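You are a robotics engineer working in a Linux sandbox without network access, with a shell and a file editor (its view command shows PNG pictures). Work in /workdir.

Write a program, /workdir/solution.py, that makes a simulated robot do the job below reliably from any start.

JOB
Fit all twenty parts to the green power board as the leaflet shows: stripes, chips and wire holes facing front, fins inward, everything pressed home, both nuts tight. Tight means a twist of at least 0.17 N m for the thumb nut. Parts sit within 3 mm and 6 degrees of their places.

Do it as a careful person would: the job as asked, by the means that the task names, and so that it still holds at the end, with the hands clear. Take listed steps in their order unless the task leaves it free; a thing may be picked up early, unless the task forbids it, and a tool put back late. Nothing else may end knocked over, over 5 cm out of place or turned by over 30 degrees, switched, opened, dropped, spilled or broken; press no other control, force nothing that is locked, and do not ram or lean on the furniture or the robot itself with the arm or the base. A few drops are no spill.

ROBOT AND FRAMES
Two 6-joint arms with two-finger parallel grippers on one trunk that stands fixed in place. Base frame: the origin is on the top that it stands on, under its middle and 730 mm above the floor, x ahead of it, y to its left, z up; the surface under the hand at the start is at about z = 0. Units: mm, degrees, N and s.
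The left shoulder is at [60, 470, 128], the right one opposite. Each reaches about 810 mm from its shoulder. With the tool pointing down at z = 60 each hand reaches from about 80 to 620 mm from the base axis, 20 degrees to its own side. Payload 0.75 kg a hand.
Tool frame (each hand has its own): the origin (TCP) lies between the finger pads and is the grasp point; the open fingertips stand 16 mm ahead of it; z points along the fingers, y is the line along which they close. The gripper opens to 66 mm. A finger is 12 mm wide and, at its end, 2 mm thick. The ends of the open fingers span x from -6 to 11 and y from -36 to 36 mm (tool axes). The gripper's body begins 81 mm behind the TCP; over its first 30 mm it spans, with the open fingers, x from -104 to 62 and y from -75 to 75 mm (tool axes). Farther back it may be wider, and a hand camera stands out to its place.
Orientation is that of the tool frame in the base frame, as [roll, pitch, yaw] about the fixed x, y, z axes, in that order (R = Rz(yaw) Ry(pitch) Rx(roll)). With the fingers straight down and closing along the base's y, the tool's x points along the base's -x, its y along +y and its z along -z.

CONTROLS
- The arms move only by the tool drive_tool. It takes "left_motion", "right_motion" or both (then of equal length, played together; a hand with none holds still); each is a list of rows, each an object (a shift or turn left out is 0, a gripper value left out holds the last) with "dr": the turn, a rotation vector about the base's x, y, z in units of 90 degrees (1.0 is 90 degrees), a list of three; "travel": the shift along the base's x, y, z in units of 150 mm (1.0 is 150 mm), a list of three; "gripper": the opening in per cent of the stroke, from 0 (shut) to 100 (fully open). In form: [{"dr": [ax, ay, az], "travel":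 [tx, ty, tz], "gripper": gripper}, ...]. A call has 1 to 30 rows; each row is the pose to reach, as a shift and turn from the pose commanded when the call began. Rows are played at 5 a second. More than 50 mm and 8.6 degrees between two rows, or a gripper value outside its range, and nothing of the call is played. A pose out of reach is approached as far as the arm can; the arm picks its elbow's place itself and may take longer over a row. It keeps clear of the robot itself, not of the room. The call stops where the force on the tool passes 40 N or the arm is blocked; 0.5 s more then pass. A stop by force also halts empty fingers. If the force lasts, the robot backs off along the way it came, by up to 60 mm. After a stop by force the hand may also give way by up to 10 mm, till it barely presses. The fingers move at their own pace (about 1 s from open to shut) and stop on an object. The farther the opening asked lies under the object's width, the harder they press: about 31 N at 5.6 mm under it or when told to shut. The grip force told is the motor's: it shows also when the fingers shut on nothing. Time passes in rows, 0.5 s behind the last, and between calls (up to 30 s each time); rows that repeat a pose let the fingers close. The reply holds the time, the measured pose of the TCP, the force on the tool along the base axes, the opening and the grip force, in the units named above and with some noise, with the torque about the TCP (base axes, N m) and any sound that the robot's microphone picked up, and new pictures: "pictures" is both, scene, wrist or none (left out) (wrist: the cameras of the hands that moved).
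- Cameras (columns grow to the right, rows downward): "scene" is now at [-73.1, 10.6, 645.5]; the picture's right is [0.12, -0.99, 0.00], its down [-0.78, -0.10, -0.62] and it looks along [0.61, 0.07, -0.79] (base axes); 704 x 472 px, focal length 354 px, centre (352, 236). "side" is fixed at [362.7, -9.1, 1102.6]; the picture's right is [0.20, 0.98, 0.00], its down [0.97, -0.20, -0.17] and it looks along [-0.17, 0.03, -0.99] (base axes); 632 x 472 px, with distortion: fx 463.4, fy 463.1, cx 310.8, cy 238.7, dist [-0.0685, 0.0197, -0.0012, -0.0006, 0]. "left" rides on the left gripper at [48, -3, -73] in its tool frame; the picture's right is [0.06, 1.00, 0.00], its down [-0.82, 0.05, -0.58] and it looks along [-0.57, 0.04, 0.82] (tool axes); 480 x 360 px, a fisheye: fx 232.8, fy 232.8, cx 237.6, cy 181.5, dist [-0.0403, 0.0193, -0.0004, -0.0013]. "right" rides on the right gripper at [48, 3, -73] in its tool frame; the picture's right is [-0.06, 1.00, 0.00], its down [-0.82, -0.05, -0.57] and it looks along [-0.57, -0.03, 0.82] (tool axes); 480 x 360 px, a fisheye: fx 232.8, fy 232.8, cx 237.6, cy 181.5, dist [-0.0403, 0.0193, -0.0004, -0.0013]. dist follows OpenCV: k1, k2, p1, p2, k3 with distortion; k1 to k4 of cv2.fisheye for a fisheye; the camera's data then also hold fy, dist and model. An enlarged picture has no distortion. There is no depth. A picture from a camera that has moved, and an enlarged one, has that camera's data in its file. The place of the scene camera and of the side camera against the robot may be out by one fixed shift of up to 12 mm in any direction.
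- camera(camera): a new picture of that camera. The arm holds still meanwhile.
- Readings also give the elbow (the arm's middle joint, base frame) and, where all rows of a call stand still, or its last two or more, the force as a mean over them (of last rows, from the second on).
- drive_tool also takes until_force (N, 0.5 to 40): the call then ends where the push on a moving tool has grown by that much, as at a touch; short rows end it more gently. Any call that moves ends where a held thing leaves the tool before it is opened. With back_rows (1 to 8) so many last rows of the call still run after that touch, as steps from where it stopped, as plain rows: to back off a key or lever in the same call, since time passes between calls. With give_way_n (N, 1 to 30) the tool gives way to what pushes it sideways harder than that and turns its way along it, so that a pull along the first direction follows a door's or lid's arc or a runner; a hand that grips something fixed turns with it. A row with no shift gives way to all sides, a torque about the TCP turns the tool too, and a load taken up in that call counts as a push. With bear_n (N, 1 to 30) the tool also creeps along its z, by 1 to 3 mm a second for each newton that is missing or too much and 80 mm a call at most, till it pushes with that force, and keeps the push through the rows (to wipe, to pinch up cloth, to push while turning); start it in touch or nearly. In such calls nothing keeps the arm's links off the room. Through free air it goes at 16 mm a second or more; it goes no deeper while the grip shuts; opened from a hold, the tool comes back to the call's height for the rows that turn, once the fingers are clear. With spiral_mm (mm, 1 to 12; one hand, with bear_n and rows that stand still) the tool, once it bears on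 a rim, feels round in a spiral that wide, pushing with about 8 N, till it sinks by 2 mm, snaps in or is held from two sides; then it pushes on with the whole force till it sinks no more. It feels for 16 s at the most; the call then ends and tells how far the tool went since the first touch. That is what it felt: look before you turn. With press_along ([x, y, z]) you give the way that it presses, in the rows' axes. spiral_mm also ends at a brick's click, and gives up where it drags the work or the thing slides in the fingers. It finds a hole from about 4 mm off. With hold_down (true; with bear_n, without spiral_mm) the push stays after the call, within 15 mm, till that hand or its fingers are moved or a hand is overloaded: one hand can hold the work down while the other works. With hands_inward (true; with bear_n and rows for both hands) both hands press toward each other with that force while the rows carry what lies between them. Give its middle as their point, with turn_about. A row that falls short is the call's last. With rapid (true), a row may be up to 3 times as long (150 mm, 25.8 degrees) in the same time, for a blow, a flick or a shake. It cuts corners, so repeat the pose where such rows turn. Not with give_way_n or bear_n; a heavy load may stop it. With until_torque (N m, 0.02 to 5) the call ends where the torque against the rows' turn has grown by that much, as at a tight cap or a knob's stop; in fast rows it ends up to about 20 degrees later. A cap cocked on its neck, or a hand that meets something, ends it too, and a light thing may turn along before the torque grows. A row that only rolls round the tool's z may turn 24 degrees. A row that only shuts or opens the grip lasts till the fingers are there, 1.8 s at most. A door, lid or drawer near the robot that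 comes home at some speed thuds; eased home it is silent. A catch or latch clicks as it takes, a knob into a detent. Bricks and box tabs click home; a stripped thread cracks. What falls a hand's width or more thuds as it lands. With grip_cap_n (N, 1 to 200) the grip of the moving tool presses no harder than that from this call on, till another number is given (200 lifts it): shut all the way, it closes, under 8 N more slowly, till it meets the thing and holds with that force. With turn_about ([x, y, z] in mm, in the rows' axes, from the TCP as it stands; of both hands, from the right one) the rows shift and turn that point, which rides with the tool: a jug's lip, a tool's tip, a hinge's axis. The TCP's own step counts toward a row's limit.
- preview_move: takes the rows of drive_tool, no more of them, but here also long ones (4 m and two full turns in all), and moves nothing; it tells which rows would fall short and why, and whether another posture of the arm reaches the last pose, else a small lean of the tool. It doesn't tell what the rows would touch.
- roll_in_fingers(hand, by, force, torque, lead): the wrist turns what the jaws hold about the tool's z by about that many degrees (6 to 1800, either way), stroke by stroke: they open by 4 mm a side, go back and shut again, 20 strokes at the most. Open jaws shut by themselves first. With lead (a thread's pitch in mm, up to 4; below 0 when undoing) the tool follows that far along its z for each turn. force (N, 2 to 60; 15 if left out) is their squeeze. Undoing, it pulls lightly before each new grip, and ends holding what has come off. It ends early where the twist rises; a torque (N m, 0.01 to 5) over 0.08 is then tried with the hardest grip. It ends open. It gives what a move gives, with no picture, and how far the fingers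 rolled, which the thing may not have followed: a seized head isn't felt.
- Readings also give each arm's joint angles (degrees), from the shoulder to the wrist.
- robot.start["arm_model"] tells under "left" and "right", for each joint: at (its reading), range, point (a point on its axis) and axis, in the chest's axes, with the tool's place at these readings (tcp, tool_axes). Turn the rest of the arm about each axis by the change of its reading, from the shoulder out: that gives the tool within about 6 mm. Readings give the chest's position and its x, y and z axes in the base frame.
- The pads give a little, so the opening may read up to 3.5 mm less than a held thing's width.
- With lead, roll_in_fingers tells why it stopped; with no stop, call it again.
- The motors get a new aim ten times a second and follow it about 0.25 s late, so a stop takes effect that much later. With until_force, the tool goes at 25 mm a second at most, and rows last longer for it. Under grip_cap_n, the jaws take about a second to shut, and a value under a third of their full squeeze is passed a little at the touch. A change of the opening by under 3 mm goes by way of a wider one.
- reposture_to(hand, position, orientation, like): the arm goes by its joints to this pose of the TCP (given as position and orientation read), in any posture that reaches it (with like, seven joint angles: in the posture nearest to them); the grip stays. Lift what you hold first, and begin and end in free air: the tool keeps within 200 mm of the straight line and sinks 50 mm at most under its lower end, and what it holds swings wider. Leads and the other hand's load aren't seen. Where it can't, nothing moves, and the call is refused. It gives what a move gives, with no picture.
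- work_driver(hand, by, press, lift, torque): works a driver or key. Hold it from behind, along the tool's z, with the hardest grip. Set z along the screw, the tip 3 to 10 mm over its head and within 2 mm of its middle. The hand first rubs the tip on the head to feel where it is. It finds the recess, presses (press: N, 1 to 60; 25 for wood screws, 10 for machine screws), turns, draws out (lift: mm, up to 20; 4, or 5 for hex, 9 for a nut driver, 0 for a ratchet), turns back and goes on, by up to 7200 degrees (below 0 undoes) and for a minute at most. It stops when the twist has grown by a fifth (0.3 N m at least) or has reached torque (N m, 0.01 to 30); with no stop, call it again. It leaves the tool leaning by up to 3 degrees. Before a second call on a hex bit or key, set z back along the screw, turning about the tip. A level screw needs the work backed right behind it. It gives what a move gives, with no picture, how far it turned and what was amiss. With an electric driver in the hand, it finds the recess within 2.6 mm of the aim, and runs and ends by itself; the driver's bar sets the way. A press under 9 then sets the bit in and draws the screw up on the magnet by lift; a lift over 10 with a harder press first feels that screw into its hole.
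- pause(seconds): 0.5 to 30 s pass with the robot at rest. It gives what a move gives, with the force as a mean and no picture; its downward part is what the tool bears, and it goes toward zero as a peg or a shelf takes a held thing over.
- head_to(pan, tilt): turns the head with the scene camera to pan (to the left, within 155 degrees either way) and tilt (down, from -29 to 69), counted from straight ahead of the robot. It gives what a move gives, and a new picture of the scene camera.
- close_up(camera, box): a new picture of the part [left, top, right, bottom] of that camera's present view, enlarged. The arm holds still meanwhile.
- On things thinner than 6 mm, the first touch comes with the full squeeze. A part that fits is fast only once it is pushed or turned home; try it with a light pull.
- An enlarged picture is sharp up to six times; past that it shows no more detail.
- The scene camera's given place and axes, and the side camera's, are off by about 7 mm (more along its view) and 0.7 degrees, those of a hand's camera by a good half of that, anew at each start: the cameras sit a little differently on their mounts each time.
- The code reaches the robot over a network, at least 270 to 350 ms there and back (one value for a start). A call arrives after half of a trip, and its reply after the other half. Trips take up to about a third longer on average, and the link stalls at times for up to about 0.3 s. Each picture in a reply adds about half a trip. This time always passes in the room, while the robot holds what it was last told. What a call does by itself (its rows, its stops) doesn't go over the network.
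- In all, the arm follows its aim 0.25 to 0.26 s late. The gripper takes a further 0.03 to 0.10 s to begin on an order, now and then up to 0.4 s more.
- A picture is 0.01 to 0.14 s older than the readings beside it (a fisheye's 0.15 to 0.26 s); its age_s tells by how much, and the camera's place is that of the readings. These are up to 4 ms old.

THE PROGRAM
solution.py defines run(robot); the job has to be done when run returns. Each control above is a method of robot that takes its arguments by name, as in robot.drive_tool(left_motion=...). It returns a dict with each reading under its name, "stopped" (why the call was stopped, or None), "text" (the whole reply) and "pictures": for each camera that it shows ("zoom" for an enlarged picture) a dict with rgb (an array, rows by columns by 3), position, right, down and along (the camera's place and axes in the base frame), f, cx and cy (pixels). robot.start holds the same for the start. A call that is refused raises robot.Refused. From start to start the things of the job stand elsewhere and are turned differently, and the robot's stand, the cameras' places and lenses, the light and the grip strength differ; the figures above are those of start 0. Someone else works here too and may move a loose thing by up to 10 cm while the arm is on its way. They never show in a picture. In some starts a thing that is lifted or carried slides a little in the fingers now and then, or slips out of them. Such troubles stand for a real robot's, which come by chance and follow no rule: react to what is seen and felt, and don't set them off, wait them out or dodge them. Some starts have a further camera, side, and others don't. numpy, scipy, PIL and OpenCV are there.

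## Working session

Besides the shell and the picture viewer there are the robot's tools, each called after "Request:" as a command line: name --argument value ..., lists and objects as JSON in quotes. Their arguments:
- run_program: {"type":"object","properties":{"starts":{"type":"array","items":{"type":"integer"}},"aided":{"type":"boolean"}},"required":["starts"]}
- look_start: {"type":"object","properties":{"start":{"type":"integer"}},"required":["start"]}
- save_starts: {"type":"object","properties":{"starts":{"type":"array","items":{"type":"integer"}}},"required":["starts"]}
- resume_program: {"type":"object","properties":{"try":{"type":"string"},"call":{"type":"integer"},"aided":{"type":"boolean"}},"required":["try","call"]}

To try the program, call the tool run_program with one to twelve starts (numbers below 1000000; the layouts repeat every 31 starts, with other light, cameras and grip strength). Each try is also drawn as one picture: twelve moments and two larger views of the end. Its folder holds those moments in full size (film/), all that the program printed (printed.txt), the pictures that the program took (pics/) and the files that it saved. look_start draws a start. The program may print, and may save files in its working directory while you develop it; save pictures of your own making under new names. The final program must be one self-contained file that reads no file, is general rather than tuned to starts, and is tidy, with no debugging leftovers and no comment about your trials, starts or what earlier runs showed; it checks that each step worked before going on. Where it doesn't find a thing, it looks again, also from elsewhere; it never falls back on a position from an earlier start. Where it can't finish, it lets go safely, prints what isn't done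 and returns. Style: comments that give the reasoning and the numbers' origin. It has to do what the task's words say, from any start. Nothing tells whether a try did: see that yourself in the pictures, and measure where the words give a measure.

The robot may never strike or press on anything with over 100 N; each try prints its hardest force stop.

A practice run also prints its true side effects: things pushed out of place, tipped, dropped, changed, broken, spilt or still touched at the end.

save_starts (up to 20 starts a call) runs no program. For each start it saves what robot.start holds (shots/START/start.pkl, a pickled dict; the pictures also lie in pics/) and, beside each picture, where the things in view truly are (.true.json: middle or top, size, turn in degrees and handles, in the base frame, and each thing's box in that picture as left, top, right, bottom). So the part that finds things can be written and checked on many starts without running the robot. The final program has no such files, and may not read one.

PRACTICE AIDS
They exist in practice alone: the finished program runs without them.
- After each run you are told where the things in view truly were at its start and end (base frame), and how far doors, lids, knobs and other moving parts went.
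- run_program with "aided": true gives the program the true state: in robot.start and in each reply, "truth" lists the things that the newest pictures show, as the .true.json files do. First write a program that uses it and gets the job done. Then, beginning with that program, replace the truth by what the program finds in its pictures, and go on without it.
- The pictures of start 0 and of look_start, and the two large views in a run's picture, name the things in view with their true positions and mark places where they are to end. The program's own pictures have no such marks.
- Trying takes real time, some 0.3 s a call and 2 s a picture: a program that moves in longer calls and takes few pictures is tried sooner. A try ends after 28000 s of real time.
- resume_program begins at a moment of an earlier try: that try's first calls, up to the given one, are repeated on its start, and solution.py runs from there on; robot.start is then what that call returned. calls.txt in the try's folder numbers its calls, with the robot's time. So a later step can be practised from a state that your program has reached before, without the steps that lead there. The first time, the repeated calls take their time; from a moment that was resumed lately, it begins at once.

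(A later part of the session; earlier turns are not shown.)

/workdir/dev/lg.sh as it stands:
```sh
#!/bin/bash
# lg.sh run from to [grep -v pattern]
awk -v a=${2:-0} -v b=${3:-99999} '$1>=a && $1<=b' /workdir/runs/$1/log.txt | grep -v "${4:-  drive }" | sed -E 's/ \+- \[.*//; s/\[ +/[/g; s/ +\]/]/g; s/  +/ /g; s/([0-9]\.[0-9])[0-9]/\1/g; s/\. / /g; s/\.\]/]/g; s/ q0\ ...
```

```bash
cd /workdir; for s in "31 20 190" "36 73 200"; do set -- $s; echo "== $1"; W=170 dev/lg.sh 039_start$1 $2 $3 'tested|bearing|moved|drive|repos|fit (search|meet|part|stayed)|sink|hold|twist' | cut -c1-170; done
```

```text
== 31
22 13s board {'board': array([363.6, 5.9, 22 , 0 , 0 , -0.0]), 'left': array([317.7, 333.0, 14 , 0 , 0 , 12.4]), 'right': array([286.8, -300.2, 14 , 0 , 0 , -15.4])}
23 13s GRIP relay [('right', 0.0, 30, [0, 0, 8, 0, 0, 0])]
24 26s drive r 16 [286.5, -54.5, 177.7] F [-5.2, -10.5, -4.2] o 65.9 0.0 
24 26s moved [2.9 -0.5 -4.3 -0.7 0.2 -0.3] sag [0.0 0.7 0.5 -0.1 -0.2 0.0] far
25 26s fit bearings q.8 520 [-1.1 1.7 0.7 -1.8 -2.7 -1.6] [9.6 7.1 0.7 -1.8 -2.7 -1.6]
26 30s drive r 9 [257.0, -291.4, 184.4] F [4.8, 5.5, 2.7] o 65.9 0.1 
26 30s moved [-1.5 0.3 1.7 -0.1 0.2 0.3] sag [0.1 0.8 0.5 -0.0 -0.2 0.1] far
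27 30s fit bearings q.8 667 [-6.3 -2.0 -7.1 -0.6 -0.7 -0.2] [-6.3 -2.0 -7.1 -0.6 -0.7 -0.2]
28 32s drive r 5 [199.1, -350.6, 135.2] F [3.1, 4.3, 2.1] o 44.1 0.0 
28 32s moved [-0.2 1.4 3.4 0.2 -0.2 0.2] sag [0.1 0.7 0.5 -0.0 -0.2 0.0] far
29 34s drive r 4 [200.1, -348.7, 83.0] F [-0.4, 0.9, 3.1] o 44.1 0.0 
29 34s moved [0.5 2.7 3.7 0.5 -0.1 0.0] sag [0.2 0.6 0.2 0 -0.0 0.1] 
30 34s fit bearings q.9 578 [-2.3 2.9 -1.7 -0.3 -0.5 -0.0] [-2.3 2.9 -1.7 -0.3 -0.5 -0.0]
30 34s fit part q.9 59 [0.0 0.0 -0.0 -0.0 -0 -0.0] 
31 36s drive r 5 [196.9, -346.7, 50.1] F [-0.5, 0.6, 4.0] o 44.1 0.0 
31 36s moved [1.4 0.0 1.8 0.1 -0.2 -0.1] sag [0.1 0.4 0.1 -0.1 0.1 0.1] 
32 36s fit bearings q.9 558 [0.2 -0.1 0.0 -0.1 -0 0] [0.2 -0.1 0.0 -0.1 -0 0]
32 36s fit part q.9 72 [0.1 -0.0 -0.2 0.0 0.0 -0.4] 
33 38s drive r 3 [195.5, -346.4, 38.7] F [0.8, -0.2, 4.1] o 44.1 0.0 
33 38s moved [-0.0 -0.2 -0.0 0.1 0.0 0.1] sag [0.0 0.4 0.2 -0.0 0.0 -0.0] 
34 40s drive r 1 [195.2, -346.5, 38.3] F [1.4, -0.2, 10.1] o 28.9 31.6 
34 40s shut [0.3 -0.3 0.4 -0.1 0.0 0.2] width 30 28.9
35 42s drive r 6 [194.7, -349.1, 61.3] F [-1.4, 0.5, -5.9] o 28.9 32.0 
35 42s moved [-0.7 -1.6 -2.4 -0.2 0.2 -0.1] sag [0.0 0.4 0.2 -0.0 0.0 -0.0] 
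36 42s fit stayed q.8 453 [-0.3 0.2 -0.3 0.0 0.0 -0.0] 
37 44s drive r 6 [194.8, -353.4, 142.6] F [-0.8, 0.8, -6.0] o 28.9 32.2 
37 44s moved [-1.3 -1.6 -1.9 0.0 0.2 0.0] sag [-0.0 0.2 0.4 0.0 -0 -0.1] 
38 46s drive r 7 [289.5, -217.9, 139.5] F [-3.8, -5.6, -3.6] o 28.9 31.8 
38 46s moved [-1.6 -1.3 -0.1 -0.0 0.3 -0.3] sag [0.1 0.8 0.5 -0.0 -0.2 0.1] far
39 48s drive r 5 [336.4, -164.6, 138.9] F [-5.0, -5.9, -1.8] o 65.9 0.0 
39 48s moved [0.6 -2.6 -0.3 -0.1 0.0 0.0] sag [0.1 0.7 0.5 -0.0 -0.2 0.1] far
39 48s DROPPED relay
40 52s drive r 13 [360.2, -497.8, 281.6] F [-5.2, 0.5, -5.3] o 39.8 0.1 
40 52s moved [-0.8 -2.2 -0.9 -0.0 0.3 -0.0] sag [0.1 0.8 0.5 -0.0 -0.2 0.1] far
42 52s fit search q.9 591 [-0.0 -0.0 -0.0 0.1 0.0 -0] 
44 52s fit search q.8 543 [-0.2 0.2 0.4 -0.0 0.0 -0.0] 
49 52s SPOTS [[301.0, -294.0, 14.0], [291.0, -260.0, 14.0]]
51 52s fit guess q.9 93 [0 0.0 -0.0 0 0 0.0] [np.float64(0.940659340659341)]
52 64s drive r 11 [295.1, -258.2, 134.6] F [0.4, -0.2, 3.7] o 65.9 0.1 
52 64s moved [4.7 0.0 4.6 0.5 -0.6 -0.2] sag [0.1 0.7 0.5 -0.0 -0.2 0.1] far
53 64s fit bearings q.7 638 [0.9 -2.9 1.1 -0.3 -0.3 0.0] [0.9 -2.9 1.1 -0.3 -0.3 0.0]
54 64s doubles [0.8 0.8 0.8 0.8 0.8 0.8 0.8 0.8] [0, 1, 2, 3, 4, 5, 6, 7]
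54 64s likeliest [64.6 83.9 135.1 134.9 114.2 110.5 116.3 114.6] [0 -6.6 -0.7 -1.8 -1.9 9.9 -4.6 -9.5] 0 0.0 0.0
54 64s fit found q.8 106 [0 0 -0 0 0 -0] [0.8 362.9 1 288.6 -272.4 25.3 0.5 0.1 0.8]
54 64s FOUND relay stray [286.3 -276.4 21.1 -35.7 -25.9 -127.9]
54 64s GRIP relay [('right', 2.5, 30, [0, 0, 8, 23, 0, 178])]
55 74s drive r 10 [300.2, -256.9, 127.0] F [-6.0, -6.6, -2.1] o 44.1 0.0 
55 74s moved [-0.9 -0.9 -0.5 -0.0 0.0 -0.2] sag [0.1 0.7 0.6 -0.1 -0.2 0.1] 
56 76s drive r 4 [301.8, -253.6, 85.9] F [1.2, 0.1, 2.8] o 44.1 0.1 
56 76s moved [1.8 -0.6 2.3 0.1 -0.0 -0.0] sag [0.0 0.8 0.3 -0.1 -0.0 0.1] 
57 76s fit bearings q.6 632 [-3.8 2.4 1.7 0.3 0.5 -0.2] [-3.8 2.4 1.7 0.3 0.5 -0.2]
58 76s fit part q.8 301 [-0.9 0.2 -1.1 1.8 -0.2 0.3] 
58 76s doubles [0.8 0.8 0.8 0.8 0.8 0.8 0.8 0.8] [0, 1, 2, 3, 4, 5, 6, 7]
58 76s likeliest [72.1 87.5 121.6 121.9 106.2 103.5 113.4 110.2] [0 -3.4 0.7 0.4 -8.2 9.7 -6.2 -7.7] 0 0.0 0.0
59 80s drive r 5 [294.4, -252.9, 50.6] F [1.1, 0.3, 2.8] o 44.1 0.0 
59 80s moved [-0.0 -0.0 -0.2 0.1 -0.0 -0.2] sag [-0.0 0.8 0.4 -0.0 -0.1 0.2] 
60 80s fit bearings q.6 546 [1.4 -0.5 0.9 0.6 0.4 -0.3] [1.4 -0.5 0.9 0.6 0.4 -0.3]
61 80s fit part q.8 212 [-0.7 0.4 -0.3 -0.6 -0.4 0.4] 
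62 82s drive r 2 [294.8, -251.7, 42.6] F [1.1, 1.4, 4.0] o 44.1 0.0 
62 82s moved [0.5 1.3 0.6 -0 -0.0 0.0] sag [0.0 0.8 0.3 -0.0 -0.0 0.2] 
63 84s drive r 2 [295.9, -253.4, 42.1] F [3.6, 3.2, 0.5] o 44.1 0.0 
63 84s moved [0.1 -0.5 -0.0 -0.0 0.0 0.1] sag [0.0 0.8 0.3 -0.0 -0.0 0.1] 
64 85s drive r 1 [296.2, -254.0, 41.4] F [2.4, 1.7, 0.3] o 30.0 31.7 
64 85s shut [-0.1 -1.1 0.9 -6.3 -0.0 -2.2] width 30 30.0
65 87s drive r 6 [295.0, -254.9, 64.1] F [-0.4, -0.7, -6.1] o 30.0 32.1 
65 87s moved [-0.3 0.7 -2.9 0.1 0.5 0.2] sag [0.0 0.8 0.3 -0.0 -0.0 0.1] 
66 89s drive r 6 [294.0, -256.4, 141.0] F [-0.3, -0.2, -5.7] o 30.0 32.4 
66 89s moved [-0.4 0.4 -2.9 -0.0 0.3 0.2] sag [0.0 0.8 0.5 -0.0 -0.1 0.0] 
67 94s drive r 24 [382.8, -87.2, 125.9] F [-10.7, -11.5, -3.4] o 30.0 31.8 
67 94s moved [-1.3 0.7 -4.7 0.5 -0.4 -0.1] sag [0.0 0.7 0.5 -0.1 -0.2 0.0] far
68 96s drive r 5 [382.6, -87.2, 64.8] F [1.0, 1.5, 2.9] o 30.0 32.3 
68 96s moved [-0.7 0.7 -4.0 0.5 -0.3 0.1] sag [0.0 0.9 0.5 -0.1 -0.1 -0.0] 
69 96s fit bearings q.8 762 [6.3 -2.8 4.8 -0.4 -0.4 -0.2] [6.3 -2.8 4.8 -0.4 -0.4 -0.2]
70 96s fit part q.7 147 [0.0 -0.6 0.1 5.9 0.8 0.4] 
70 96s hold [0.1 -0.5 -0.8 5.9 0.9 0.4]
70 96s likeliest [17.4 27.1] [0 0] 0 0.0 0.0
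71 96s fit bearings q.8 760 [0.1 0.1 0.5 0.1 -0 0] [0.1 0.1 0.5 0.1 -0 0]
72 96s fit part q.7 148 [0.1 -0.0 -0.2 0.9 -0.1 0.3] 
72 96s hold [0.3 -0.5 -1.1 6.8 0.7 0.7]
73 100s drive r 3 [388.0, -89.1, 54.4] F [-9.7, -11.7, -2.2] o 30.0 32.4 
73 100s moved [-0.7 0.8 -3.6 0.1 -0.4 -0.2] sag [-0.0 1.1 0.5 -0.0 -0.1 -0.0] 
74 101s drive r 2 [388.9, -87.0, 57.0] F [-2.5, -2.8, -4.6] o 30.0 32.3 
74 101s moved [-1.0 -0.8 -0.6 0.0 0.1 -0.0] sag [-0.0 1.2 0.4 -0.1 -0.1 0.0] 
75 101s fit bearings q.9 815 [0.8 0.4 0.5 -0.2 0.0 0.1] [0.8 0.4 0.5 -0.2 0.0 0.1]
76 101s fit part q.8 148 [-0.1 -0.0 0.4 -0.6 0.3 -0.1] 
76 101s hold [0.1 -0.6 -0.6 6.1 1.0 0.6]
77 104s drive r 2 [388.4, -85.8, 55.4] F [2.1, 2.8, 2.8] o 30.0 31.9 
77 104s moved [1.0 -1.5 0.5 -0.0 0.1 0.2] sag [0.0 1.2 0.3 -0.1 -0.1 -0.0] 
78 105s drive r 2 [388.4, -87.9, 52.2] F [1.2, 2.4, -0.7] o 30.0 31.8 
78 105s moved [0.3 0.2 -2.8 0.1 -0.1 -0.1] sag [0.0 1.2 0.6 -0.1 -0.1 0.0] 
79 106s drive r 2 [389.6, -87.1, 56.3] F [-7.2, -7.8, -3.5] o 30.0 32.2 
79 106s moved [0.1 -0.1 1.5 -0.0 0.0 -0.0] sag [0.1 1.2 0.5 -0.1 -0.0 0.0] 
80 107s drive r 3 [390.0, -87.1, 49.8] F [2.5, 2.1, 5.1] o 30.0 31.4 
80 107s moved [-0.3 -0.1 0.7 -0.0 0.0 -0.0] sag [0.1 1.2 0.5 -0.1 -0.0 0.0] 
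80 107s sink [0.5 0.2 5.0 0.0 -0.0 -0.0] [2.5 2.1 5.1]
81 109s drive r 3 [390.1, -86.7, 49.5] F [3.0, 2.1, 13.5] o 29.6 32.0 
81 109s moved [0.9 -0.0 5.8 -0.3 0.0 0.0] sag [0.1 1.2 0.5 -0.1 -0.0 0.0] 
81 109s sink [0.6 0.8 4.8 0.3 -0.0 -0.0] [3 2.1 13.5]
82 114s drive r 3 {'bear_n': 9, 'spiral_mm': 3, 'press_along': [0, 0, -1]} [388.1, -87.6, 43.6] F [1.0, -0.2, 2.6] o 29.2 32.2 stopped in row 3 (right hand): it sank and 
82 114s SPIRAL -1.188007741990569
83 116s drive r 8 [388.3, -87.4, 43.5] F [5.6, 4.7, 18.6] o 29.2 32.0 
83 116s pressed 6 -1.28359551719729 [5.1 4.4 19.1] 
84 118s drive r 5 [388.3, -87.3, 43.5] F [1.7, 1.1, 2.0] o 29.2 31.7 
85 118s fit bearings q.9 813 [-0.2 -0.3 0.0 0.0 0.0 -0.0] [-0.2 -0.3 0.0 0.0 0.0 -0.0]
85 118s fit part q.3 32 [-0.0 0.4 -0.0 -0.6 -0.8 0.8] 
85 118s fit part q.4 40 [-0.1 0.2 1.9 0 0.9 -0.1] 
85 118s SITS relay q.4 [-0.1 0.2 6.9 0 0.9 -0.1]
86 122s drive r 10 [388.3, -87.1, 43.3] F [5.7, 4.9, 26.0] o 29.2 32.0 
86 122s pressed 14 -1.570754137297422 [5.3 4.5 25.1] 
87 124s drive r 6 [388.4, -87.1, 43.4] F [0.1, 0.9, 1.5] o 29.2 31.9 
88 124s fit bearings q.9 812 [0 -0.0 -0.0 -0.0 -0 0.0] [0 -0.0 -0.0 -0.0 -0 0.0]
88 124s fit part q.5 44 [0.2 0.3 -0.6 -0.8 -2.2 0.8] 
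88 124s fit part q.4 40 [-0.1 0.2 2.1 -0.1 1.1 0.2] 
88 124s SITS relay q.5 [0.2 0.3 -0.6 -0.8 -2.2 0.8]
88 124s RETRY
89 126s drive r 6 [386.7, -88.7, 56.1] F [-0.6, -1.3, -5.2] o 29.2 32.0 
89 126s moved [-0.2 0.8 -7.0 0.3 -0.5 -0.1] sag [0.1 1.2 0.5 -0.1 -0.0 0.0] 
90 126s fit bearings q.9 753 [-0.2 0.2 -0.4 -0.0 -0.0 -0.0] [-0.2 0.2 -0.4 -0.0 -0.0 -0.0]
91 126s fit part q.9 142 [0.0 0.2 -0.7 -2.1 -2.2 -0.3] 
91 126s hold [0.2 -0.4 -1.3 4 -1.1 0.4]
92 128s repos r 0 {'hand': 'right', 'position': [389.3291272715144, -86.4699696480448, 69.4373637770123], 'orientation': [172.517037394847, 12.18750099085666, -0.63487018
93 130s drive r 2 [389.6, -87.9, 53.9] F [10.9, 11.7, -0.5] o 29.2 31.8 
93 130s moved [-2.0 0.2 -3.9 0.4 -0.2 -0.1] sag [0.0 1.5 0.3 -0.2 0.0 0.0] 
94 131s drive r 2 [388.9, -87.4, 55.7] F [11.0, 12.4, -0.1] o 29.2 32.3 
94 131s moved [-0.9 -0.1 -2.2 0.0 -0.2 -0.0] sag [0.0 1.7 0.2 -0.1 0.0 0.0] 
95 131s fit bearings q.9 759 [0.2 -0.5 -0.2 -0.1 0.1 -0.0] [0.2 -0.5 -0.2 -0.1 0.1 -0.0]
96 131s fit part q.9 143 [0.0 0.0 -0.0 -0.0 0.0 0] 
96 131s hold [0.2 -0.3 -1.3 3.9 -1.1 0.4]
97 133s drive r 2 [388.2, -88.4, 53.1] F [7.6, 8.9, 0.8] o 29.2 32.4 
97 133s moved [0.5 0.5 -0.9 -0.0 -0 0.0] sag [0.0 1.6 0.5 -0.1 -0.1 0.0] 
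98 134s drive r 2 [388.5, -88.4, 53.1] F [-7.8, -7.9, -2.2] o 29.2 32.0 
98 134s moved [0.2 0.5 -0.9 -0.0 0.1 0.0] sag [0.0 1.5 0.7 -0.1 -0.3 0.0] 
99 136s drive r 3 [389.5, -86.7, 49.5] F [-3.3, -5.4, 3.3] o 29.2 31.7 
99 136s moved [0.2 -0.8 3.6 -0.3 0.2 0.0] sag [0.0 1.5 0.7 -0.1 -0.3 0.0] 
99 136s sink [0.7 1.1 5.7 0.3 -0.2 0] [-3.3 -5.4 3.3]
100 137s drive r 3 [389.7, -86.4, 49.3] F [5.7, 5.1, 15.8] o 29.2 32.1 
100 137s moved [0.7 -0.9 6.6 -0.4 0.2 0.2] sag [0.0 1.5 0.7 -0.1 -0.3 0.0] 
100 137s sink [0.9 1.5 5.5 0.5 -0.2 0.1] [5.7 5.1 15.8]
101 143s drive r 3 {'bear_n': 9, 'spiral_mm': 4, 'press_along': [0, 0, -1]} [387.3, -87.6, 43.5] F [-3.7, -4.5, 0.9] o 29.2 32.8 stopped in row 3 (right hand): it sank an
101 143s SPIRAL -0.360696748258931
102 145s drive r 8 [387.3, -87.6, 43.4] F [-5.1, -6.7, 10.1] o 29.2 31.7 
102 145s pressed 6 -0.4283935111186466 [-4.5 -5.9 11] 
103 147s drive r 5 [387.3, -87.6, 43.5] F [-3.4, -3.5, 0.1] o 29.2 32.6 
104 147s fit bearings q.9 758 [-0.5 -0.5 0.1 0.0 -0.0 0.0] [-0.5 -0.5 0.1 0.0 -0.0 0.0]
104 147s fit part q.3 30 [-0.0 0.1 -0.9 -0.8 -0.3 0.8] 
104 147s fit part q.5 42 [-0.1 0.4 3.6 -0.8 1.1 0.4] 
104 147s SITS relay q.5 [-0.1 0.4 8.6 -0.8 1.1 0.4]
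105 150s drive r 10 [387.6, -87.7, 43.1] F [1.8, 0.5, 22.5] o 29.2 31.8 
105 150s pressed 14 -0.890526999225281 [2.4 1.3 21.9] 
106 152s drive r 6 [387.5, -88.0, 43.3] F [-0.6, -1.3, 0.1] o 29.2 32.1 
107 152s fit bearings q.9 756 [0.0 -0.1 0.0 0.0 -0.0 0.0] [0.0 -0.1 0.0 0.0 -0.0 0.0]
107 152s fit part q.4 38 [-0.2 0.1 -1.1 -0.6 0.5 0.2] 
107 152s fit part q.4 41 [-0.1 -0.0 2.8 0.0 -2.5 0.1] 
107 152s SITS relay q.4 [-0.2 0.1 -1.1 -0.6 0.5 0.2]
107 152s RETRY
108 155s drive r 6 [386.6, -89.5, 56.7] F [-0.5, -0.6, -5.5] o 29.2 31.4 
108 155s moved [-0.3 1.0 -5.6 0.4 -0.4 -0.3] sag [0.0 1.5 0.7 -0.1 -0.3 0.0] 
108 155s TURNED ROUND
109 156s repos r 0 {'hand': 'right', 'position': [389.104609072312, -86.6399545762759, 74.0185456823624], 'orientation': [174.4039849483933, 9.64921930183412, -1.58938760
110 158s drive r 5 [384.3, -90.2, 124.3] F [-1.3, -2.4, -4.5] o 29.2 32.6 
110 158s moved [-2.7 -0.7 -15.8 1.1 -1.5 -0.2] sag [0.0 1.7 1.0 0.0 -0.4 0.0] 
111 164s drive r 25 [390.7, -87.5, 132.1] F [8.0, 8.3, 0.2] o 29.2 32.0 
112 166s drive r 8 [392.0, -87.7, 134.0] F [4.0, 4.9, -1.4] o 29.2 31.5 
112 166s moved [-0.0 -1.4 -4.5 -0.4 0.2 -0.0] sag [0.0 0.7 0.5 -0.0 -0.2 0.0] far
113 168s drive r 5 [389.3, -85.0, 72.7] F [2.0, 1.1, 3.0] o 29.2 31.8 
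113 168s moved [-0.6 -0.4 -2.8 -0.4 0.3 -0.0] sag [0.0 1.0 0.4 -0.0 -0.0 0.1] 
114 168s fit bearings q.9 721 [0.0 -1.6 1.7 -0.5 -0.4 0.1] [0.0 -1.6 1.7 -0.5 -0.4 0.1]
115 168s fit part q.8 140 [-0.0 0.1 -0.2 -0.9 -1.2 0.2] 
115 168s hold [0.1 -0.2 -1.6 -42.6 4.2 -173.2]
116 171s drive r 3 [388.4, -85.9, 58.8] F [-2.2, -4.2, 1.2] o 29.2 32.0 
116 171s moved [-1.4 -0.1 -1.8 -0.1 0.4 0.0] sag [0.0 1.1 0.4 0.0 -0.0 0.0] 
117 171s fit bearings q.9 692 [-0.0 0.2 0.3 -0.0 -0.1 -0.0] [-0.0 0.2 0.3 -0.0 -0.1 -0.0]
118 171s fit part q.8 140 [0.0 0.0 -0.0 -0.1 0.6 -0.1] 
118 171s hold [0.1 -0.2 -1.6 -43.7 4.0 -173.1]
119 173s drive r 2 [389.3, -85.8, 57.0] F [6.6, 8.6, -1.1] o 29.2 31.4 
119 173s moved [0.2 -0.6 -0.4 -0.3 0.1 0.0] sag [0.0 1.2 0.2 0.0 0.2 -0.0] 
120 174s drive r 2 [389.2, -85.2, 57.0] F [6.8, 8.0, -1.4] o 29.2 32.4 
120 174s moved [0.2 -0.1 -0.5 -0.0 -0.0 -0.0] sag [0.0 1.2 0.2 0.0 0.2 -0.0] 
121 176s drive r 3 [389.7, -84.2, 52.7] F [-0.2, 2.5, 7.1] o 29.2 31.9 
121 176s moved [1.8 0.6 2.3 0.2 -0.3 -0.2] sag [0.0 1.2 0.2 0.0 0.2 -0.0] 
121 176s sink [1.3 0.6 5.3 0.2 -0.3 -0.2] [-0.2 2.5 7.1]
122 177s drive r 3 [390.0, -83.4, 52.6] F [0.6, 1.7, 13.5] o 29.2 32.0 
122 177s moved [3.0 1.5 5.5 0.4 -0.5 0.2] sag [0.0 1.2 0.2 0.0 0.2 -0.0] 
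122 177s sink [1.8 1.4 5.2 0.3 -0.5 0.3] [0.6 1.7 13.5]
123 186s drive r 3 {'bear_n': 9, 'spiral_mm': 5, 'press_along': [0, 0, -1]} [393.8, -92.3, 52.6] F [7.8, 4.2, 9.9] o 29.2 31.7 the right tool went since the first touch=[
124 187s repos r 0 {'hand': 'right', 'position': [396.1734659483443, -89.3831652010856, 65.5918989418817], 'orientation': [176.933490604571, 18.1905623293521, -179.537710
124 187s SPIRAL 5.1087763947672
124 187s RETRY
125 188s drive r 4 [393.4, -92.7, 61.8] F [-1.1, -1.0, -5.8] o 29.2 32.3 
125 188s moved [-1.4 -0.3 -3.5 -0.0 0.1 -0.0] sag [0.0 1.2 0.2 0.0 0.2 -0.0] 
126 188s fit bearings q.9 581 [-0.0 -0.3 -0.4 -0.0 0.2 0.0] [-0.0 -0.3 -0.4 -0.0 0.2 0.0]
127 188s fit part q.8 139 [-0.0 -0.0 0.0 -0.0 0.4 0.1] 
127 188s hold [0.1 -0.2 -1.5 -44.3 4.0 -172.8]
128 191s drive r 2 [389.1, -87.0, 59.8] F [-6.0, -7.8, -0.1] o 29.2 31.9 
128 191s moved [-0.0 -1.7 -1.3 0.0 -0.0 -0.2] sag [-0.0 1.2 0.5 0.0 -0.0 0.0] 
129 191s fit bearings q.9 627 [0.1 0.1 0.0 0.0 0.0 -0] [0.1 0.1 0.0 0.0 0.0 -0]
130 191s fit part q.9 141 [0.0 0.0 -0.0 -0.3 0.0 -0.2] 
130 191s hold [0.1 -0.2 -1.6 -44.4 3.5 -173.1]
131 193s drive r 2 [389.0, -86.6, 55.8] F [-5.2, -7.9, -0.4] o 29.2 32.1 
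131 193s moved [-0.3 -1.5 -1.2 -0.1 0.1 -0.0] sag [-0.1 1.1 0.6 0.0 -0.1 0.0] 
132 194s drive r 2 [389.7, -84.1, 58.3] F [-4.3, -5.7, -3.4] o 29.2 31.3 
132 194s moved [0.9 1.1 0.9 -0.0 -0.0 -0.0] sag [-0.1 1.2 0.4 0.0 0.0 0.0] 
133 196s drive r 2 [388.8, -84.3, 56.5] F [5.9, 7.1, -0.7] o 29.2 32.2 
133 196s moved [-0.3 0.8 -0.6 0.0 0.0 0.2] sag [-0.0 1.2 0.4 0.0 0.0 -0.0] 
134 197s drive r 2 [387.7, -85.9, 55.1] F [6.6, 8.2, -2.3] o 29.2 32.3 
134 197s moved [-1.7 -0.8 -1.6 -0.1 0.1 -0.0] sag [-0.0 1.2 0.5 0.0 -0.0 0.0] 
135 198s drive r 3 [389.3, -83.9, 52.7] F [1.1, 0.9, 5.9] o 29.2 32.3 
135 198s moved [1.6 1.1 4.3 0.3 -0.3 -0.1] sag [-0.0 1.2 0.5 0.0 -0.0 0.0] 
135 198s sink [0.6 1.1 5.6 0.3 -0.2 -0.0] [1.1 0.9 5.9]
136 207s drive r 3 {'bear_n': 9, 'spiral_mm': 4, 'press_along': [0, 0, -1]} [393.8, -92.2, 52.7] F [7.5, 6.8, 10.0] o 29.2 32.0 the right tool went since the first touch=
< truncated lines 212-317 >
...0 0.3 0.1 0.1 0.0] sag [-0.2 0.5 0.2 -0.0 0.2 -0.1] 
78 112s fit bearings q.9 568 [0.0 0.3 -0.2 -0.0 0.0 -0.0] [0.0 0.3 -0.2 -0.0 0.0 -0.0]
78 112s fit part q.9 87 [0.1 0.0 -0.4 -0.0 -0 0.0] 
79 114s drive l 3 [284.9, 413.7, 41.0] F [0.0, -1.1, 3.8] o 46.0 0.0 
79 114s moved [0.1 -0.9 0.7 -0.1 -0.1 0.1] sag [-0.2 0.4 0.2 0.0 0.2 -0.1] 
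80 115s drive l 1 [284.1, 413.7, 40.0] F [-0.4, 0.6, 5.7] o 30.8 32.9 
80 115s shut [0.6 -1.0 0.2 0.1 0 -0.1] width 32 30.8
81 117s drive l 6 [283.6, 413.6, 62.5] F [1.3, -0.6, -7.1] o 30.8 33.0 
81 117s moved [-0.5 -0.0 -2.5 -0.0 0.1 0.0] sag [-0.2 0.4 0.2 0.0 0.2 -0.1] 
82 117s fit stayed q.9 567 [0.1 0.1 -0.2 -0.0 0 0.1] 
83 120s drive l 6 [283.2, 412.6, 143.5] F [1.6, 0.4, -4.8] o 30.8 33.1 
83 120s moved [0.3 -0.4 -1.0 0.1 -0.0 0.2] sag [-0.1 0.4 0.3 -0.0 0.1 0.1] 
84 121s drive l 3 [294.7, 352.6, 143.5] F [-4.3, 1.9, -1.7] o 30.8 33.5 
84 121s moved [-0.1 0.2 0.1 -0.0 -0.1 -0.0] sag [-0.2 0.4 0.3 -0.0 0.0 0.0] 
85 123s drive l 4 [306.0, 285.0, 142.0] F [-6.1, 3.2, -1.6] o 65.9 0.1 heard=thud
85 123s moved [-1.2 1.2 -0.9 -0.0 0.2 0.0] sag [-0.3 0.3 0.5 0 0.0 0.0] 
85 123s DROPPED right film capacitor
86 126s drive l 10 [343.5, 504.0, 281.4] F [-5.4, -0.5, -5.9] o 39.8 0.0 
86 126s moved [-1.5 -0.6 1.0 0.0 0.1 -0.2] sag [-0.0 0.7 0.5 -0.0 -0.1 -0.0] far
88 126s fit search q.9 577 [-0.0 -0.0 -0.4 -0.0 0.0 0.0] 
90 126s fit search q.9 547 [-0.0 0 -0.1 -0.0 -0.0 -0.0] 
95 126s SPOTS [[315.0, 345.0, 14.0]]
96 126s fit guess q.8 81 [-0 -0.0 -0.0 -0.0 0 0] [np.float64(0.833333333333334)]
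97 137s drive l 9 [299.2, 345.4, 133.5] F [1.3, 0.8, 3.2] o 65.9 0.1 
97 137s moved [-1.6 -1.4 1.8 -0.1 -0.1 0.1] sag [-0.1 0.6 0.4 -0.0 -0.0 -0.0] far
98 137s fit bearings q.7 466 [-0.7 -0.4 -0.1 -0.0 -0.1 0.0] [-0.7 -0.4 -0.1 -0.0 -0.1 0.0]
99 137s doubles [0.8 0.8] [0, 1]
99 137s likeliest [6.0 15.0] [0 -4.5] 0 0.0 0.0
99 137s fit found q.8 106 [-0 0 -0 0 0 -0] [0.8 333.8 1 305.0 344.2 24.6 0.2 -0.0 0.9]
99 137s FOUND right film capacitor stray [302.8 344.5 20.0 20.2 -2.0 173.0]
100 137s GRIP right film capacitor [('left', 1.8, 32, [0, 0, 9, 0, -22, 0])]
101 146s drive l 3 [304.0, 350.9, 130.4] F [5.1, -1.9, 1.6] o 45.6 0.0 
101 146s moved [-0.1 -0.7 0.8 0.1 0.2 -0.0] sag [-0.0 0.7 0.2 -0.0 0.1 0.0] 
102 147s drive l 4 [305.5, 351.5, 89.6] F [-0.2, -0.4, 3.8] o 45.6 0.1 
102 147s moved [1.1 -0.2 1.6 0.0 -0.2 -0.1] sag [0.0 0.6 0.1 -0.1 0.2 0.0] 
103 147s fit bearings q.8 592 [-0.4 -1.0 1 -0.4 0.3 -0.2] [-0.4 -1.0 1 -0.4 0.3 -0.2]
104 147s fit part q.8 244 [0.3 -0.8 -4.3 -3.7 -2.3 -1.6] 
104 147s doubles [0.8 0.8] [0, 1]
104 147s likeliest [7.6 16.9] [0 -3.7] 0 0.0 0.0
105 151s drive l 6 [303.7, 350.9, 52.2] F [0.1, 0.6, 3.8] o 45.6 0.1 
105 151s moved [-0.7 -0.4 0.2 0.1 0.1 0.1] sag [0.1 0.6 0.1 -0.2 0.3 0.2] 
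106 151s fit bearings q.8 592 [-0.3 -0.4 -0.2 -0.1 -0.0 -0.1] [-0.3 -0.4 -0.2 -0.1 -0.0 -0.1]
107 151s fit part q.6 197 [2.9 -1.0 -2.6 -2.5 -0.4 -1.6] 
108 151s fit part q.7 92 [3.6 -1.1 -3.2 -1.6 0.6 -1.4] 
109 154s drive l 3 [307.7, 350.0, 39.3] F [-0.3, -0.8, 4.3] o 45.6 0.0 
109 154s moved [-0.4 0.0 -0.4 -0.0 0.1 0.1] sag [0.0 0.6 0.2 -0.1 0.2 0.2] 
110 155s drive l 1 [307.4, 350.1, 38.3] F [1.0, -0.5, 8.4] o 30.8 32.7 
110 155s shut [1.0 0.1 1.3 -4.2 0.2 0.7] width 32 30.8
111 157s drive l 6 [307.6, 349.9, 61.3] F [0.3, -1.3, -6.1] o 30.8 33.0 
111 157s moved [-0.1 0.1 -1.9 -0.0 0.1 0.1] sag [0.0 0.6 0.2 -0.1 0.2 0.2] 
112 159s drive l 6 [307.4, 349.5, 141.0] F [1.4, -1.1, -4.6] o 30.8 32.6 
112 159s moved [-0.3 -0.0 -2.4 -0.0 0.2 -0.0] sag [0.0 0.7 0.2 -0.0 0.1 0.0] 
113 162s drive l 9 [335.0, 111.8, 133.7] F [-2.8, 6.8, -2.0] o 30.8 33.0 
113 162s moved [-1.0 -0.6 -3.8 0.4 0.2 0.0] sag [-0.0 0.7 0.5 -0.0 -0.1 -0.0] far
114 164s drive l 4 [333.5, 113.4, 75.3] F [0.6, -1.4, 3.9] o 30.8 33.1 
114 164s moved [-1.8 0.6 -0.6 0.3 0.4 0.2] sag [-0.0 0.7 0.5 0.1 0.0 0.0] 
115 164s fit bearings q.9 773 [-2.6 -2.8 0.3 -0.3 -0.4 0.0] [-2.6 -2.8 0.3 -0.3 -0.4 0.0]
116 164s fit part q.6 190 [0.4 0 0.0 -0.5 -0.7 -1.1] 
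116 164s fit part q.6 191 [0.6 -0.0 -0.3 -0.1 -3.2 -0.9] 
116 164s fit part q.7 190 [0.5 -0.0 -0.2 -0.4 -2.9 -1.1] 
116 164s fit part q.6 190 [0.6 -0.0 -0.3 -0.8 -3.0 -1.3] 
116 164s hold [-0.6 0.0 -1.2 -0.5 -0.9 -1.1]
117 167s drive l 3 [332.8, 111.0, 59.8] F [0.8, -1.8, 2.8] o 30.8 33.0 
117 167s moved [-0.4 0.6 -1.6 0.1 -0.0 -0.0] sag [-0.0 0.8 0.5 0.0 -0.0 0.1] 
118 167s fit bearings q.9 789 [-0.0 0.1 -0.7 0.0 0.0 0.0] [-0.0 0.1 -0.7 0.0 0.0 0.0]
119 167s fit part q.7 186 [0.0 -0.2 -0.0 0.1 -0.9 0.1] 
119 167s hold [-0.5 -0.2 -1.3 -0.3 -1.8 -1.0]
120 169s drive l 2 [332.0, 110.7, 55.2] F [-4.2, 6.0, -0.3] o 30.8 32.8 
120 169s moved [-1.4 0.1 -1.3 0.0 0.1 -0.1] sag [-0.0 0.9 0.6 0.0 -0.1 0.1] 
121 170s drive l 2 [332.6, 109.9, 57.3] F [-0.5, 1.8, -4.9] o 30.8 33.5 
121 170s moved [-0.1 -0.6 0.4 0.0 0.1 -0.0] sag [0 0.9 0.5 0.1 0 0.0] 
122 172s drive l 3 [333.4, 109.6, 50.3] F [1.0, -1.3, 3.9] o 30.8 33.1 
122 172s moved [0.4 -0.9 -0.3 -0.2 -0.0 -0.0] sag [0 0.9 0.5 0.1 0 0.0] 
122 172s sink [0.4 -1.0 3.2 -0.2 -0.0 -0.1] [1 -1.3 3.9]
123 173s drive l 3 [333.1, 109.9, 47.0] F [0.8, -1.7, 3.1] o 30.8 32.9 
123 173s moved [0.4 -0.6 0.7 -0.2 -0.0 0.0] sag [0 0.9 0.5 0.1 0 0.0] 
123 173s sink [0.2 -0.7 -0.1 -0.2 -0.0 -0.0] [0.8 -1.7 3.1]
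124 175s drive l 5 [333.1, 110.0, 46.3] F [2.5, -4.9, 16.0] o 30.8 32.9 
124 175s pressed 6 -0.822578095935395 [2.0 -4.6 15.3] 
125 177s drive l 4 [332.6, 110.4, 46.5] F [-1.5, 3.3, -2.2] o 30.8 33.0 
126 177s fit bearings q.9 770 [-0.0 0.2 -0.5 0.0 -0 -0.0] [-0.0 0.2 -0.5 0.0 -0 -0.0]
126 177s fit part q.7 70 [-0.0 0.3 -0.1 0.1 0.2 -0.1] 
126 177s fit part q.6 71 [-0.1 0.3 -4.8 -0.2 -1.1 -0.3] 
126 177s SITS right film capacitor q.7 [-0.0 0.3 -0.1 0.1 0.2 -0.1]
127 178s drive l 1 [333.2, 109.5, 46.7] F [0.9, 0.0, 1.7] o 39.8 0.1 
128 180s drive l 5 [334.0, 109.1, 73.5] F [0.5, -0.3, -4.8] o 39.8 0.1 
128 180s moved [-0.0 -0.4 -2.2 0.3 -0.0 -0.1] sag [0 0.9 0.5 0.1 0 0.0] 
129 180s fit bearings q.8 718 [-0.1 -0.2 0.4 -0 -0.1 0] [-0.1 -0.2 0.4 -0 -0.1 0]
129 180s fit part q.3 63 [-0.0 0.1 1.9 -0.7 1.9 -0.3] 
129 180s fit part q.3 62 [-0.2 0.0 -2.5 -0.9 0.8 -0.3] 
129 180s RESULT right film capacitor q.3 [-0.0 0.1 1.9 -0.7 1.9 -0.3]
129 180s TROUBLE right film capacitor it does not sit right
130 183s drive l 5 [334.4, 108.7, 130.5] F [-0.6, 0.0, -5.8] o 39.8 0.2 
130 183s moved [-0.6 -0.5 -1.7 0.0 -0.0 0.1] sag [0.0 1.0 0.5 0.0 -0.1 0.2] 
131 187s drive l 15 [344.4, 504.8, 280.0] F [-5.2, -2.0, -4.8] o 39.8 0.0 
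131 187s moved [-0.9 -0.2 0.0 0 0.0 -0.2] sag [-0.0 0.7 0.5 -0.0 -0.1 -0] far
133 187s fit search q.9 573 [-0.0 -0.1 -0.1 -0.0 0.0 0] 
135 187s fit search q.9 551 [0.0 0.0 -0.2 -0.0 -0.0 0.0] 
140 187s SPOTS [[337.0, 103.0, 32.0], [342.0, 104.0, 22.0]]
142 187s fit guess q.9 85 [0.0 0 0 0 -0 -0] [np.float64(0.929411764705882)]
143 199s drive l 15 [332.5, 109.2, 130.5] F [-4.7, 7.4, -2.6] o 65.9 0.0 
143 199s moved [0.2 -0.0 -1.5 0.3 0.5 0.2] sag [-0.0 0.7 0.5 -0.0 -0.1 0.0] far
144 199s fit bearings q.9 594 [-0.6 -0.0 -0.3 0 -0.1 -0.0] [-0.6 -0.0 -0.3 0 -0.1 -0.0]
145 199s doubles [0.9 0.9] [0, 1]
145 199s likeliest [9.1 26.4] [0 -19.2] 0 0.0 0.0
145 199s fit found q.9 102 [0 -0 0.0 -0 -0.0 0] [0.9 551.9 1 331.8 102.3 29.1 1 0 -0]
145 199s FOUND right film capacitor stray [322.3 102.3 29.6 127.3 -0.1 126.8]
145 199s GRIP right film capacitor [('left', 2.0, 32, [0, 0, 8, 156, 0, -90]), ('right', 8.8, 15, [0, 0, 9, 17, -17, 89])]
146 217s drive l 15 [347.0, 505.7, 279.5] F [-4.4, -2.0, -3.6] o 39.8 0.2 
146 217s moved [1.7 0.6 -0.4 -0.1 0.3 -0.0] sag [-0.0 0.7 0.5 -0.0 -0.1 -0] far
147 222s drive r 17 [280.5, 0.0, 177.1] F [-6.2, -13.7, -6.1] o 65.9 0.1 
147 222s moved [1.7 -0.7 -4.9 -0.6 0 -0.1] sag [0 0.7 0.5 -0.1 -0.2 0] far
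148 222s fit bearings q.8 526 [0.1 0.2 -1.8 -0.5 0.4 -0.8] [1.9 7.4 -1.8 -0.5 0.4 -0.8]
149 226s drive r 11 [372.8, -271.5, 181.7] F [8.5, 4.9, 2.5] o 65.9 0.0 
149 226s moved [0.8 2.2 1.1 -0.1 0.2 0.1] sag [0.0 0.7 0.4 0.0 -0.0 0.0] far
150 226s fit bearings q.8 649 [-8.8 -0.9 -5.2 -0.3 -0.2 -0.0] [-8.8 -0.9 -5.2 -0.3 -0.2 -0.0]
151 229s drive r 10 [361.5, -498.1, 278.9] F [-1.2, 0.3, -4.2] o 40.2 0.0 
151 229s moved [3.2 -1.6 -5.4 0 1.2 0.2] sag [0.0 0.7 0.4 0.0 -0.0 0.0] far
152 235s drive l 25 [325.1, 191.2, 155.5] F [-4.2, 5.5, -1.7] o 46.0 0.0 
153 237s drive l 9 [321.0, 111.4, 122.8] F [-3.1, 6.1, -0.5] o 46.0 0.0 
153 237s moved [1.3 0.1 -1.2 -0.4 -0.2 -0.0] sag [-0.0 0.7 0.5 -0.0 -0.1 0.0] far
154 239s drive l 4 [320.4, 112.0, 74.3] F [0.6, -1.5, 3.3] o 46.0 0.1 
154 239s moved [0.8 -0.2 0.6 -0.1 -0.2 0.0] sag [-0.0 0.7 0.4 0.1 0.0 -0.0] 
155 239s fit bearings q.8 810 [-4 -1.4 -0.3 -0.2 -0.6 0.1] [-4 -1.4 -0.3 -0.2 -0.6 0.1]
156 239s fit part q.9 221 [0.3 -0.1 0.0 0.1 -1.6 -0.0] 
156 239s doubles [0.9 0.9] [0, 1]
156 239s likeliest [8.5 28.8] [0 -19.8] 0 0.0 0.0
157 242s drive l 4 [316.6, 109.7, 49.4] F [0.0, -0.6, 3.0] o 46.0 0.0 
157 242s moved [1.0 0.9 -1.5 -0.3 0.0 0.1] sag [0.0 1.0 0.3 0.0 0.1 0.1] 
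158 242s fit bearings q.8 829 [-0.1 0 -0.9 0.1 -0.1 0.2] [-0.1 0 -0.9 0.1 -0.1 0.2]
159 242s fit part q.9 223 [-0.0 0.0 -0.0 -0.2 0.8 0.0] 
160 244s drive l 2 [316.5, 110.5, 40.6] F [-0.6, -0.5, 2.8] o 46.0 0.1 
160 244s moved [0.5 0.1 -0.8 0.0 0.1 -0.1] sag [0.0 1.0 0.3 -0.0 0.0 0.1] 
161 246s drive l 1 [316.6, 110.3, 40.0] F [-1.9, 0.2, 6.5] o 30.8 32.9 
161 246s shut [-0.8 0.3 1.4 0.1 -0.0 0.1] width 32 30.8
162 248s drive l 6 [316.0, 110.0, 63.1] F [-1.1, 0.6, -4.4] o 30.8 32.9 
162 248s moved [1.5 0.2 -0.9 0.0 -0.1 -0.0] sag [0.0 1.0 0.3 -0.0 0.0 0.1] 
163 250s drive l 5 [316.5, 111.1, 127.0] F [-0.4, 0.1, -4.7] o 30.8 33.4 
163 250s moved [1.4 -1.2 -1.7 0 -0.2 0] sag [0.0 1.0 0.5 0.0 -0.0 0.1] 
164 253s repos l 0 {'hand': 'left', 'position': [268.8447985965876, 275.9618428644567, 236.4085733438052], 'orientation': [-177.5336362403844, 0.1383789629248418, -178.74
165 256s repos l 0 {'hand': 'left', 'position': [208.6857374562328, 23.48654232483582, 236.695223869858], 'orientation': [122.1545769783047, -32.7730484126177, -30.324210
166 256s fit part q.9 205 [-0.0 0.0 0.8 0.0 -0.0 0.0] 
166 256s hold [0.7 0.0 -0.5 0.0 0.0 0.0]
167 258s drive r 1 [361.2, -498.6, 282.7] F [0.7, 0.3, 0.1] o 28.9 0.1 
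168 260s repos r 0 {'hand': 'right', 'position': [218.2638281778995, -56.45167460323405, 261.3249148661565], 'orientation': [122.6294744985362, -35.9160797191213, 174.863
169 260s fit meet q.8 147 [7.1 -4.4 -7.7 -0.9 -1.5 0.2] [0.9 -0.0 0.8 -0.4 0.6 0.6 -0.4]
170 263s drive r 6 [219.2, -30.9, 227.5] F [-4.2, -6.6, -1.4] o 28.9 0.0 
170 263s moved [1.6 -0.4 -1.1 -0.2 0.1 -0.2] sag [-0.0 0.9 0.4 -0.1 -0.0 0.0] 
171 263s fit meet q.8 215 [-0.8 -0.4 -0.0 -1.9 -0.6 0.5] [0.9 0.0 0.8 0.0 1.9 0.8 -0.7]
172 265s drive r 4 [212.4, -12.3, 217.5] F [-5.3, -6.3, -0.6] o 28.9 0.0 
172 265s moved [0.8 -1.1 -0.4 -0.4 -0.1 0.1] sag [-0.0 0.9 0.3 -0.4 0.0 0.2] 
173 265s fit meet q.8 238 [0.1 -0.2 -0.2 -2.2 -1.1 0.8] [0.9 0.0 0.2 0.6 2.2 1.0 -0.8]
174 267s drive r 2 [211.0, -5.4, 215.7] F [-2.4, -4.8, -0.5] o 28.9 0.1 
174 267s moved [0.1 0.0 -0.4 -0.1 0.0 0.0] sag [-0.0 1.0 0.2 -0.5 0.1 0.2] 
175 268s drive r 1 [211.6, -4.1, 216.5] F [-0.8, -3.5, 2.0] o 13.7 32.8 
175 268s shut [-0.1 1.5 1.0 -0.2 -0.0 -0.2] width 15 13.7
176 270s drive l 1 [210.9, 22.6, 221.1] F [1.7, -2.4, -2.5] o 44.9 0.1 
177 272s drive l 7 [223.9, 80.4, 254.5] F [3.9, -6.4, -0.5] o 44.9 0.0 
177 272s moved [-0.4 0.3 -0.8 -0.0 -0.3 -0.3] sag [0 0.7 0.5 -0.1 -0.2 0] 
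178 274s repos l 0 {'hand': 'left', 'position': [268.8447985965876, 275.9618428644567, 236.4085733438052], 'orientation': [-177.5336362403844, 0.1383789629248418, -178.74
179 277s drive l 10 [345.2, 504.9, 281.6] F [-5.7, -1.8, -5.4] o 39.8 0.0 
179 277s moved [-0.0 -0.0 1.9 -0.1 0.0 0.0] sag [-0.0 0.7 0.5 -0.0 -0.1 -0] far
180 277s fit part q.8 163 [0.1 -0.0 -0.3 0.0 0.1 0.2] 
180 277s hold [0.2 -0.0 -1.4 0.0 0.1 0.2]
181 280s repos r 0 {'hand': 'right', 'position': [271.9104600440376, -260.688127151172, 240.6705480588618], 'orientation': [179.7351404374845, 0.458508624328966, 179.1058
182 284s drive r 18 [329.5, 94.9, 122.2] F [-2.9, -6.6, 0.1] o 13.7 33.1 
182 284s moved [-5.7 1.5 -9.0 0.6 1.2 -0.1] sag [0 0.7 0.5 -0.1 -0.2 0] far
183 286s drive r 4 [333.9, 104.6, 60.3] F [1.8, 3.5, 2.7] o 13.7 33.2 
183 286s moved [-5.6 1.1 -8.6 0.5 0.8 -0.2] sag [-0.0 1 0.8 -0.0 -0.2 -0.0] 
184 286s fit bearings q.9 811 [1.8 2.8 3.5 -0.5 -0.7 -0.4] [1.8 2.8 3.5 -0.5 -0.7 -0.4]
185 286s fit part q.8 165 [0.1 -0.0 -0.1 0.1 -0.0 0.0] 
185 286s hold [0.4 -0.0 -1.5 0.2 0.0 0.2]
186 288s drive r 2 [336.4, 107.7, 51.3] F [-7.9, -13.7, -1.4] o 13.7 32.8 
186 288s moved [-4.3 -0.2 -5.2 0.1 0.6 0.0] sag [-0.0 1.1 1.0 -0.0 -0.3 -0.1] 
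187 290s drive r 2 [334.7, 109.2, 54.5] F [-0.3, -1.3, -4.4] o 13.7 32.6 
187 290s moved [-1.5 1.3 -2.9 0.5 0.3 -0.0] sag [-0.0 1.3 0.9 0.0 -0.1 -0.2] 
188 291s drive r 2 [336.5, 109.7, 55.6] F [10.0, 17.5, 0.9] o 13.7 33.2 
188 291s moved [-0.7 -0.3 -2.1 -0.1 0.1 -0.1] sag [-0.0 1.4 0.9 -0.0 -0.2 -0.0] 
189 291s fit bearings q.9 816 [0.0 0.6 -0.3 0.0 0.0 0.0] [0.0 0.6 -0.3 0.0 0.0 0.0]
190 291s fit part q.7 165 [-0.0 -0.0 0.0 0.1 0.0 0.1] 
190 291s hold [0.3 -0.0 -1.5 0.3 0.0 0.4]
191 293s drive r 2 [336.3, 110.8, 54.0] F [3.1, 3.1, 3.3] o 13.7 33.2 
191 293s moved [0.8 -0.2 0.1 -0.1 0.0 -0.1] sag [-0.0 1.5 0.7 -0.1 -0.0 0.1] 
192 295s drive r 6 [335.7, 111.8, 49.7] F [4.4, 7.5, 7.5] o 13.7 33.3 
192 295s moved [2.2 0.2 2.0 0.0 -0.4 0.0] sag [-0.0 1.5 0.7 -0.1 -0.0 0.1] 
192 295s sink [-0.2 1.5 6.2 0.4 -0 0.0] [4.4 7.5 7.5]
193 297s drive r 3 [336.1, 113.3, 49.4] F [5.8, 9.3, 13.8] o 13.7 33.1 
193 297s moved [4.9 -0.1 5.1 -0.3 -0.9 -0.0] sag [-0.0 1.5 0.7 -0.1 -0.0 0.1] 
193 297s sink [0.2 3.0 5.9 0.9 -0.3 -0.1] [5.8 9.3 13.8]
194 304s drive r 3 {'bear_n': 9, 'spiral_mm': 3, 'press_along': [0, 0, -1]} [335.9, 109.6, 43.2] F [0.2, 0.9, 2.0] o 13.7 32.9 stopped in row 3 (right hand): it sank and 
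194 304s SPIRAL -0.4442010746744984
195 307s drive r 11 [335.9, 109.5, 43.1] F [2.4, 5.3, 13.8] o 13.7 32.8 
195 307s pressed 6 -0.567751580812094 [2.1 4.2 13.7] 
196 309s drive r 7 [335.9, 109.5, 44.8] F [-4.6, -7.2, -0.9] o 13.7 32.6 
197 309s fit bearings q.9 786 [0.2 -2.1 -0.0 -0.0 -0.1 -0.1] [0.2 -2.1 -0.0 -0.0 -0.1 -0.1]
197 309s fit part q.8 64 [-0.8 0.1 1.2 0.3 0.6 -0.3] 
197 309s fit part q.8 64 [-0.7 0.0 -3.5 0.2 0.3 -0.3] 
197 309s SITS right film capacitor q.8 [-0.8 0.1 1.2 0.3 0.6 -0.3]
198 311s drive r 1 [336.4, 109.1, 44.8] F [-1.6, -2.9, -0.6] o 22.6 0.1 
199 313s drive r 5 [335.7, 107.1, 67.2] F [0.1, -1.7, -4.4] o 22.6 0.1 
199 313s moved [-3.6 0.9 -4.7 0.1 0.5 -0.1] sag [-0.0 1.5 0.7 -0.1 -0.0 0.1] 
200 313s fit bearings q.8 788 [-0.3 0.7 -0.0 0.0 -0.0 0.0] [-0.3 0.7 -0.0 0.0 -0.0 0.0]
200 313s fit part q.9 55 [-0.4 -0.1 -0.0 0.3 0.3 0.1] 
200 313s fit part q.8 55 [-0.3 -0.3 -4.5 0.5 -0 0.0] 
200 313s RESULT right film capacitor q.9 [-0.4 -0.1 -0.0 0.3 0.3 0.1]
200 313s DONE right film capacitor
```

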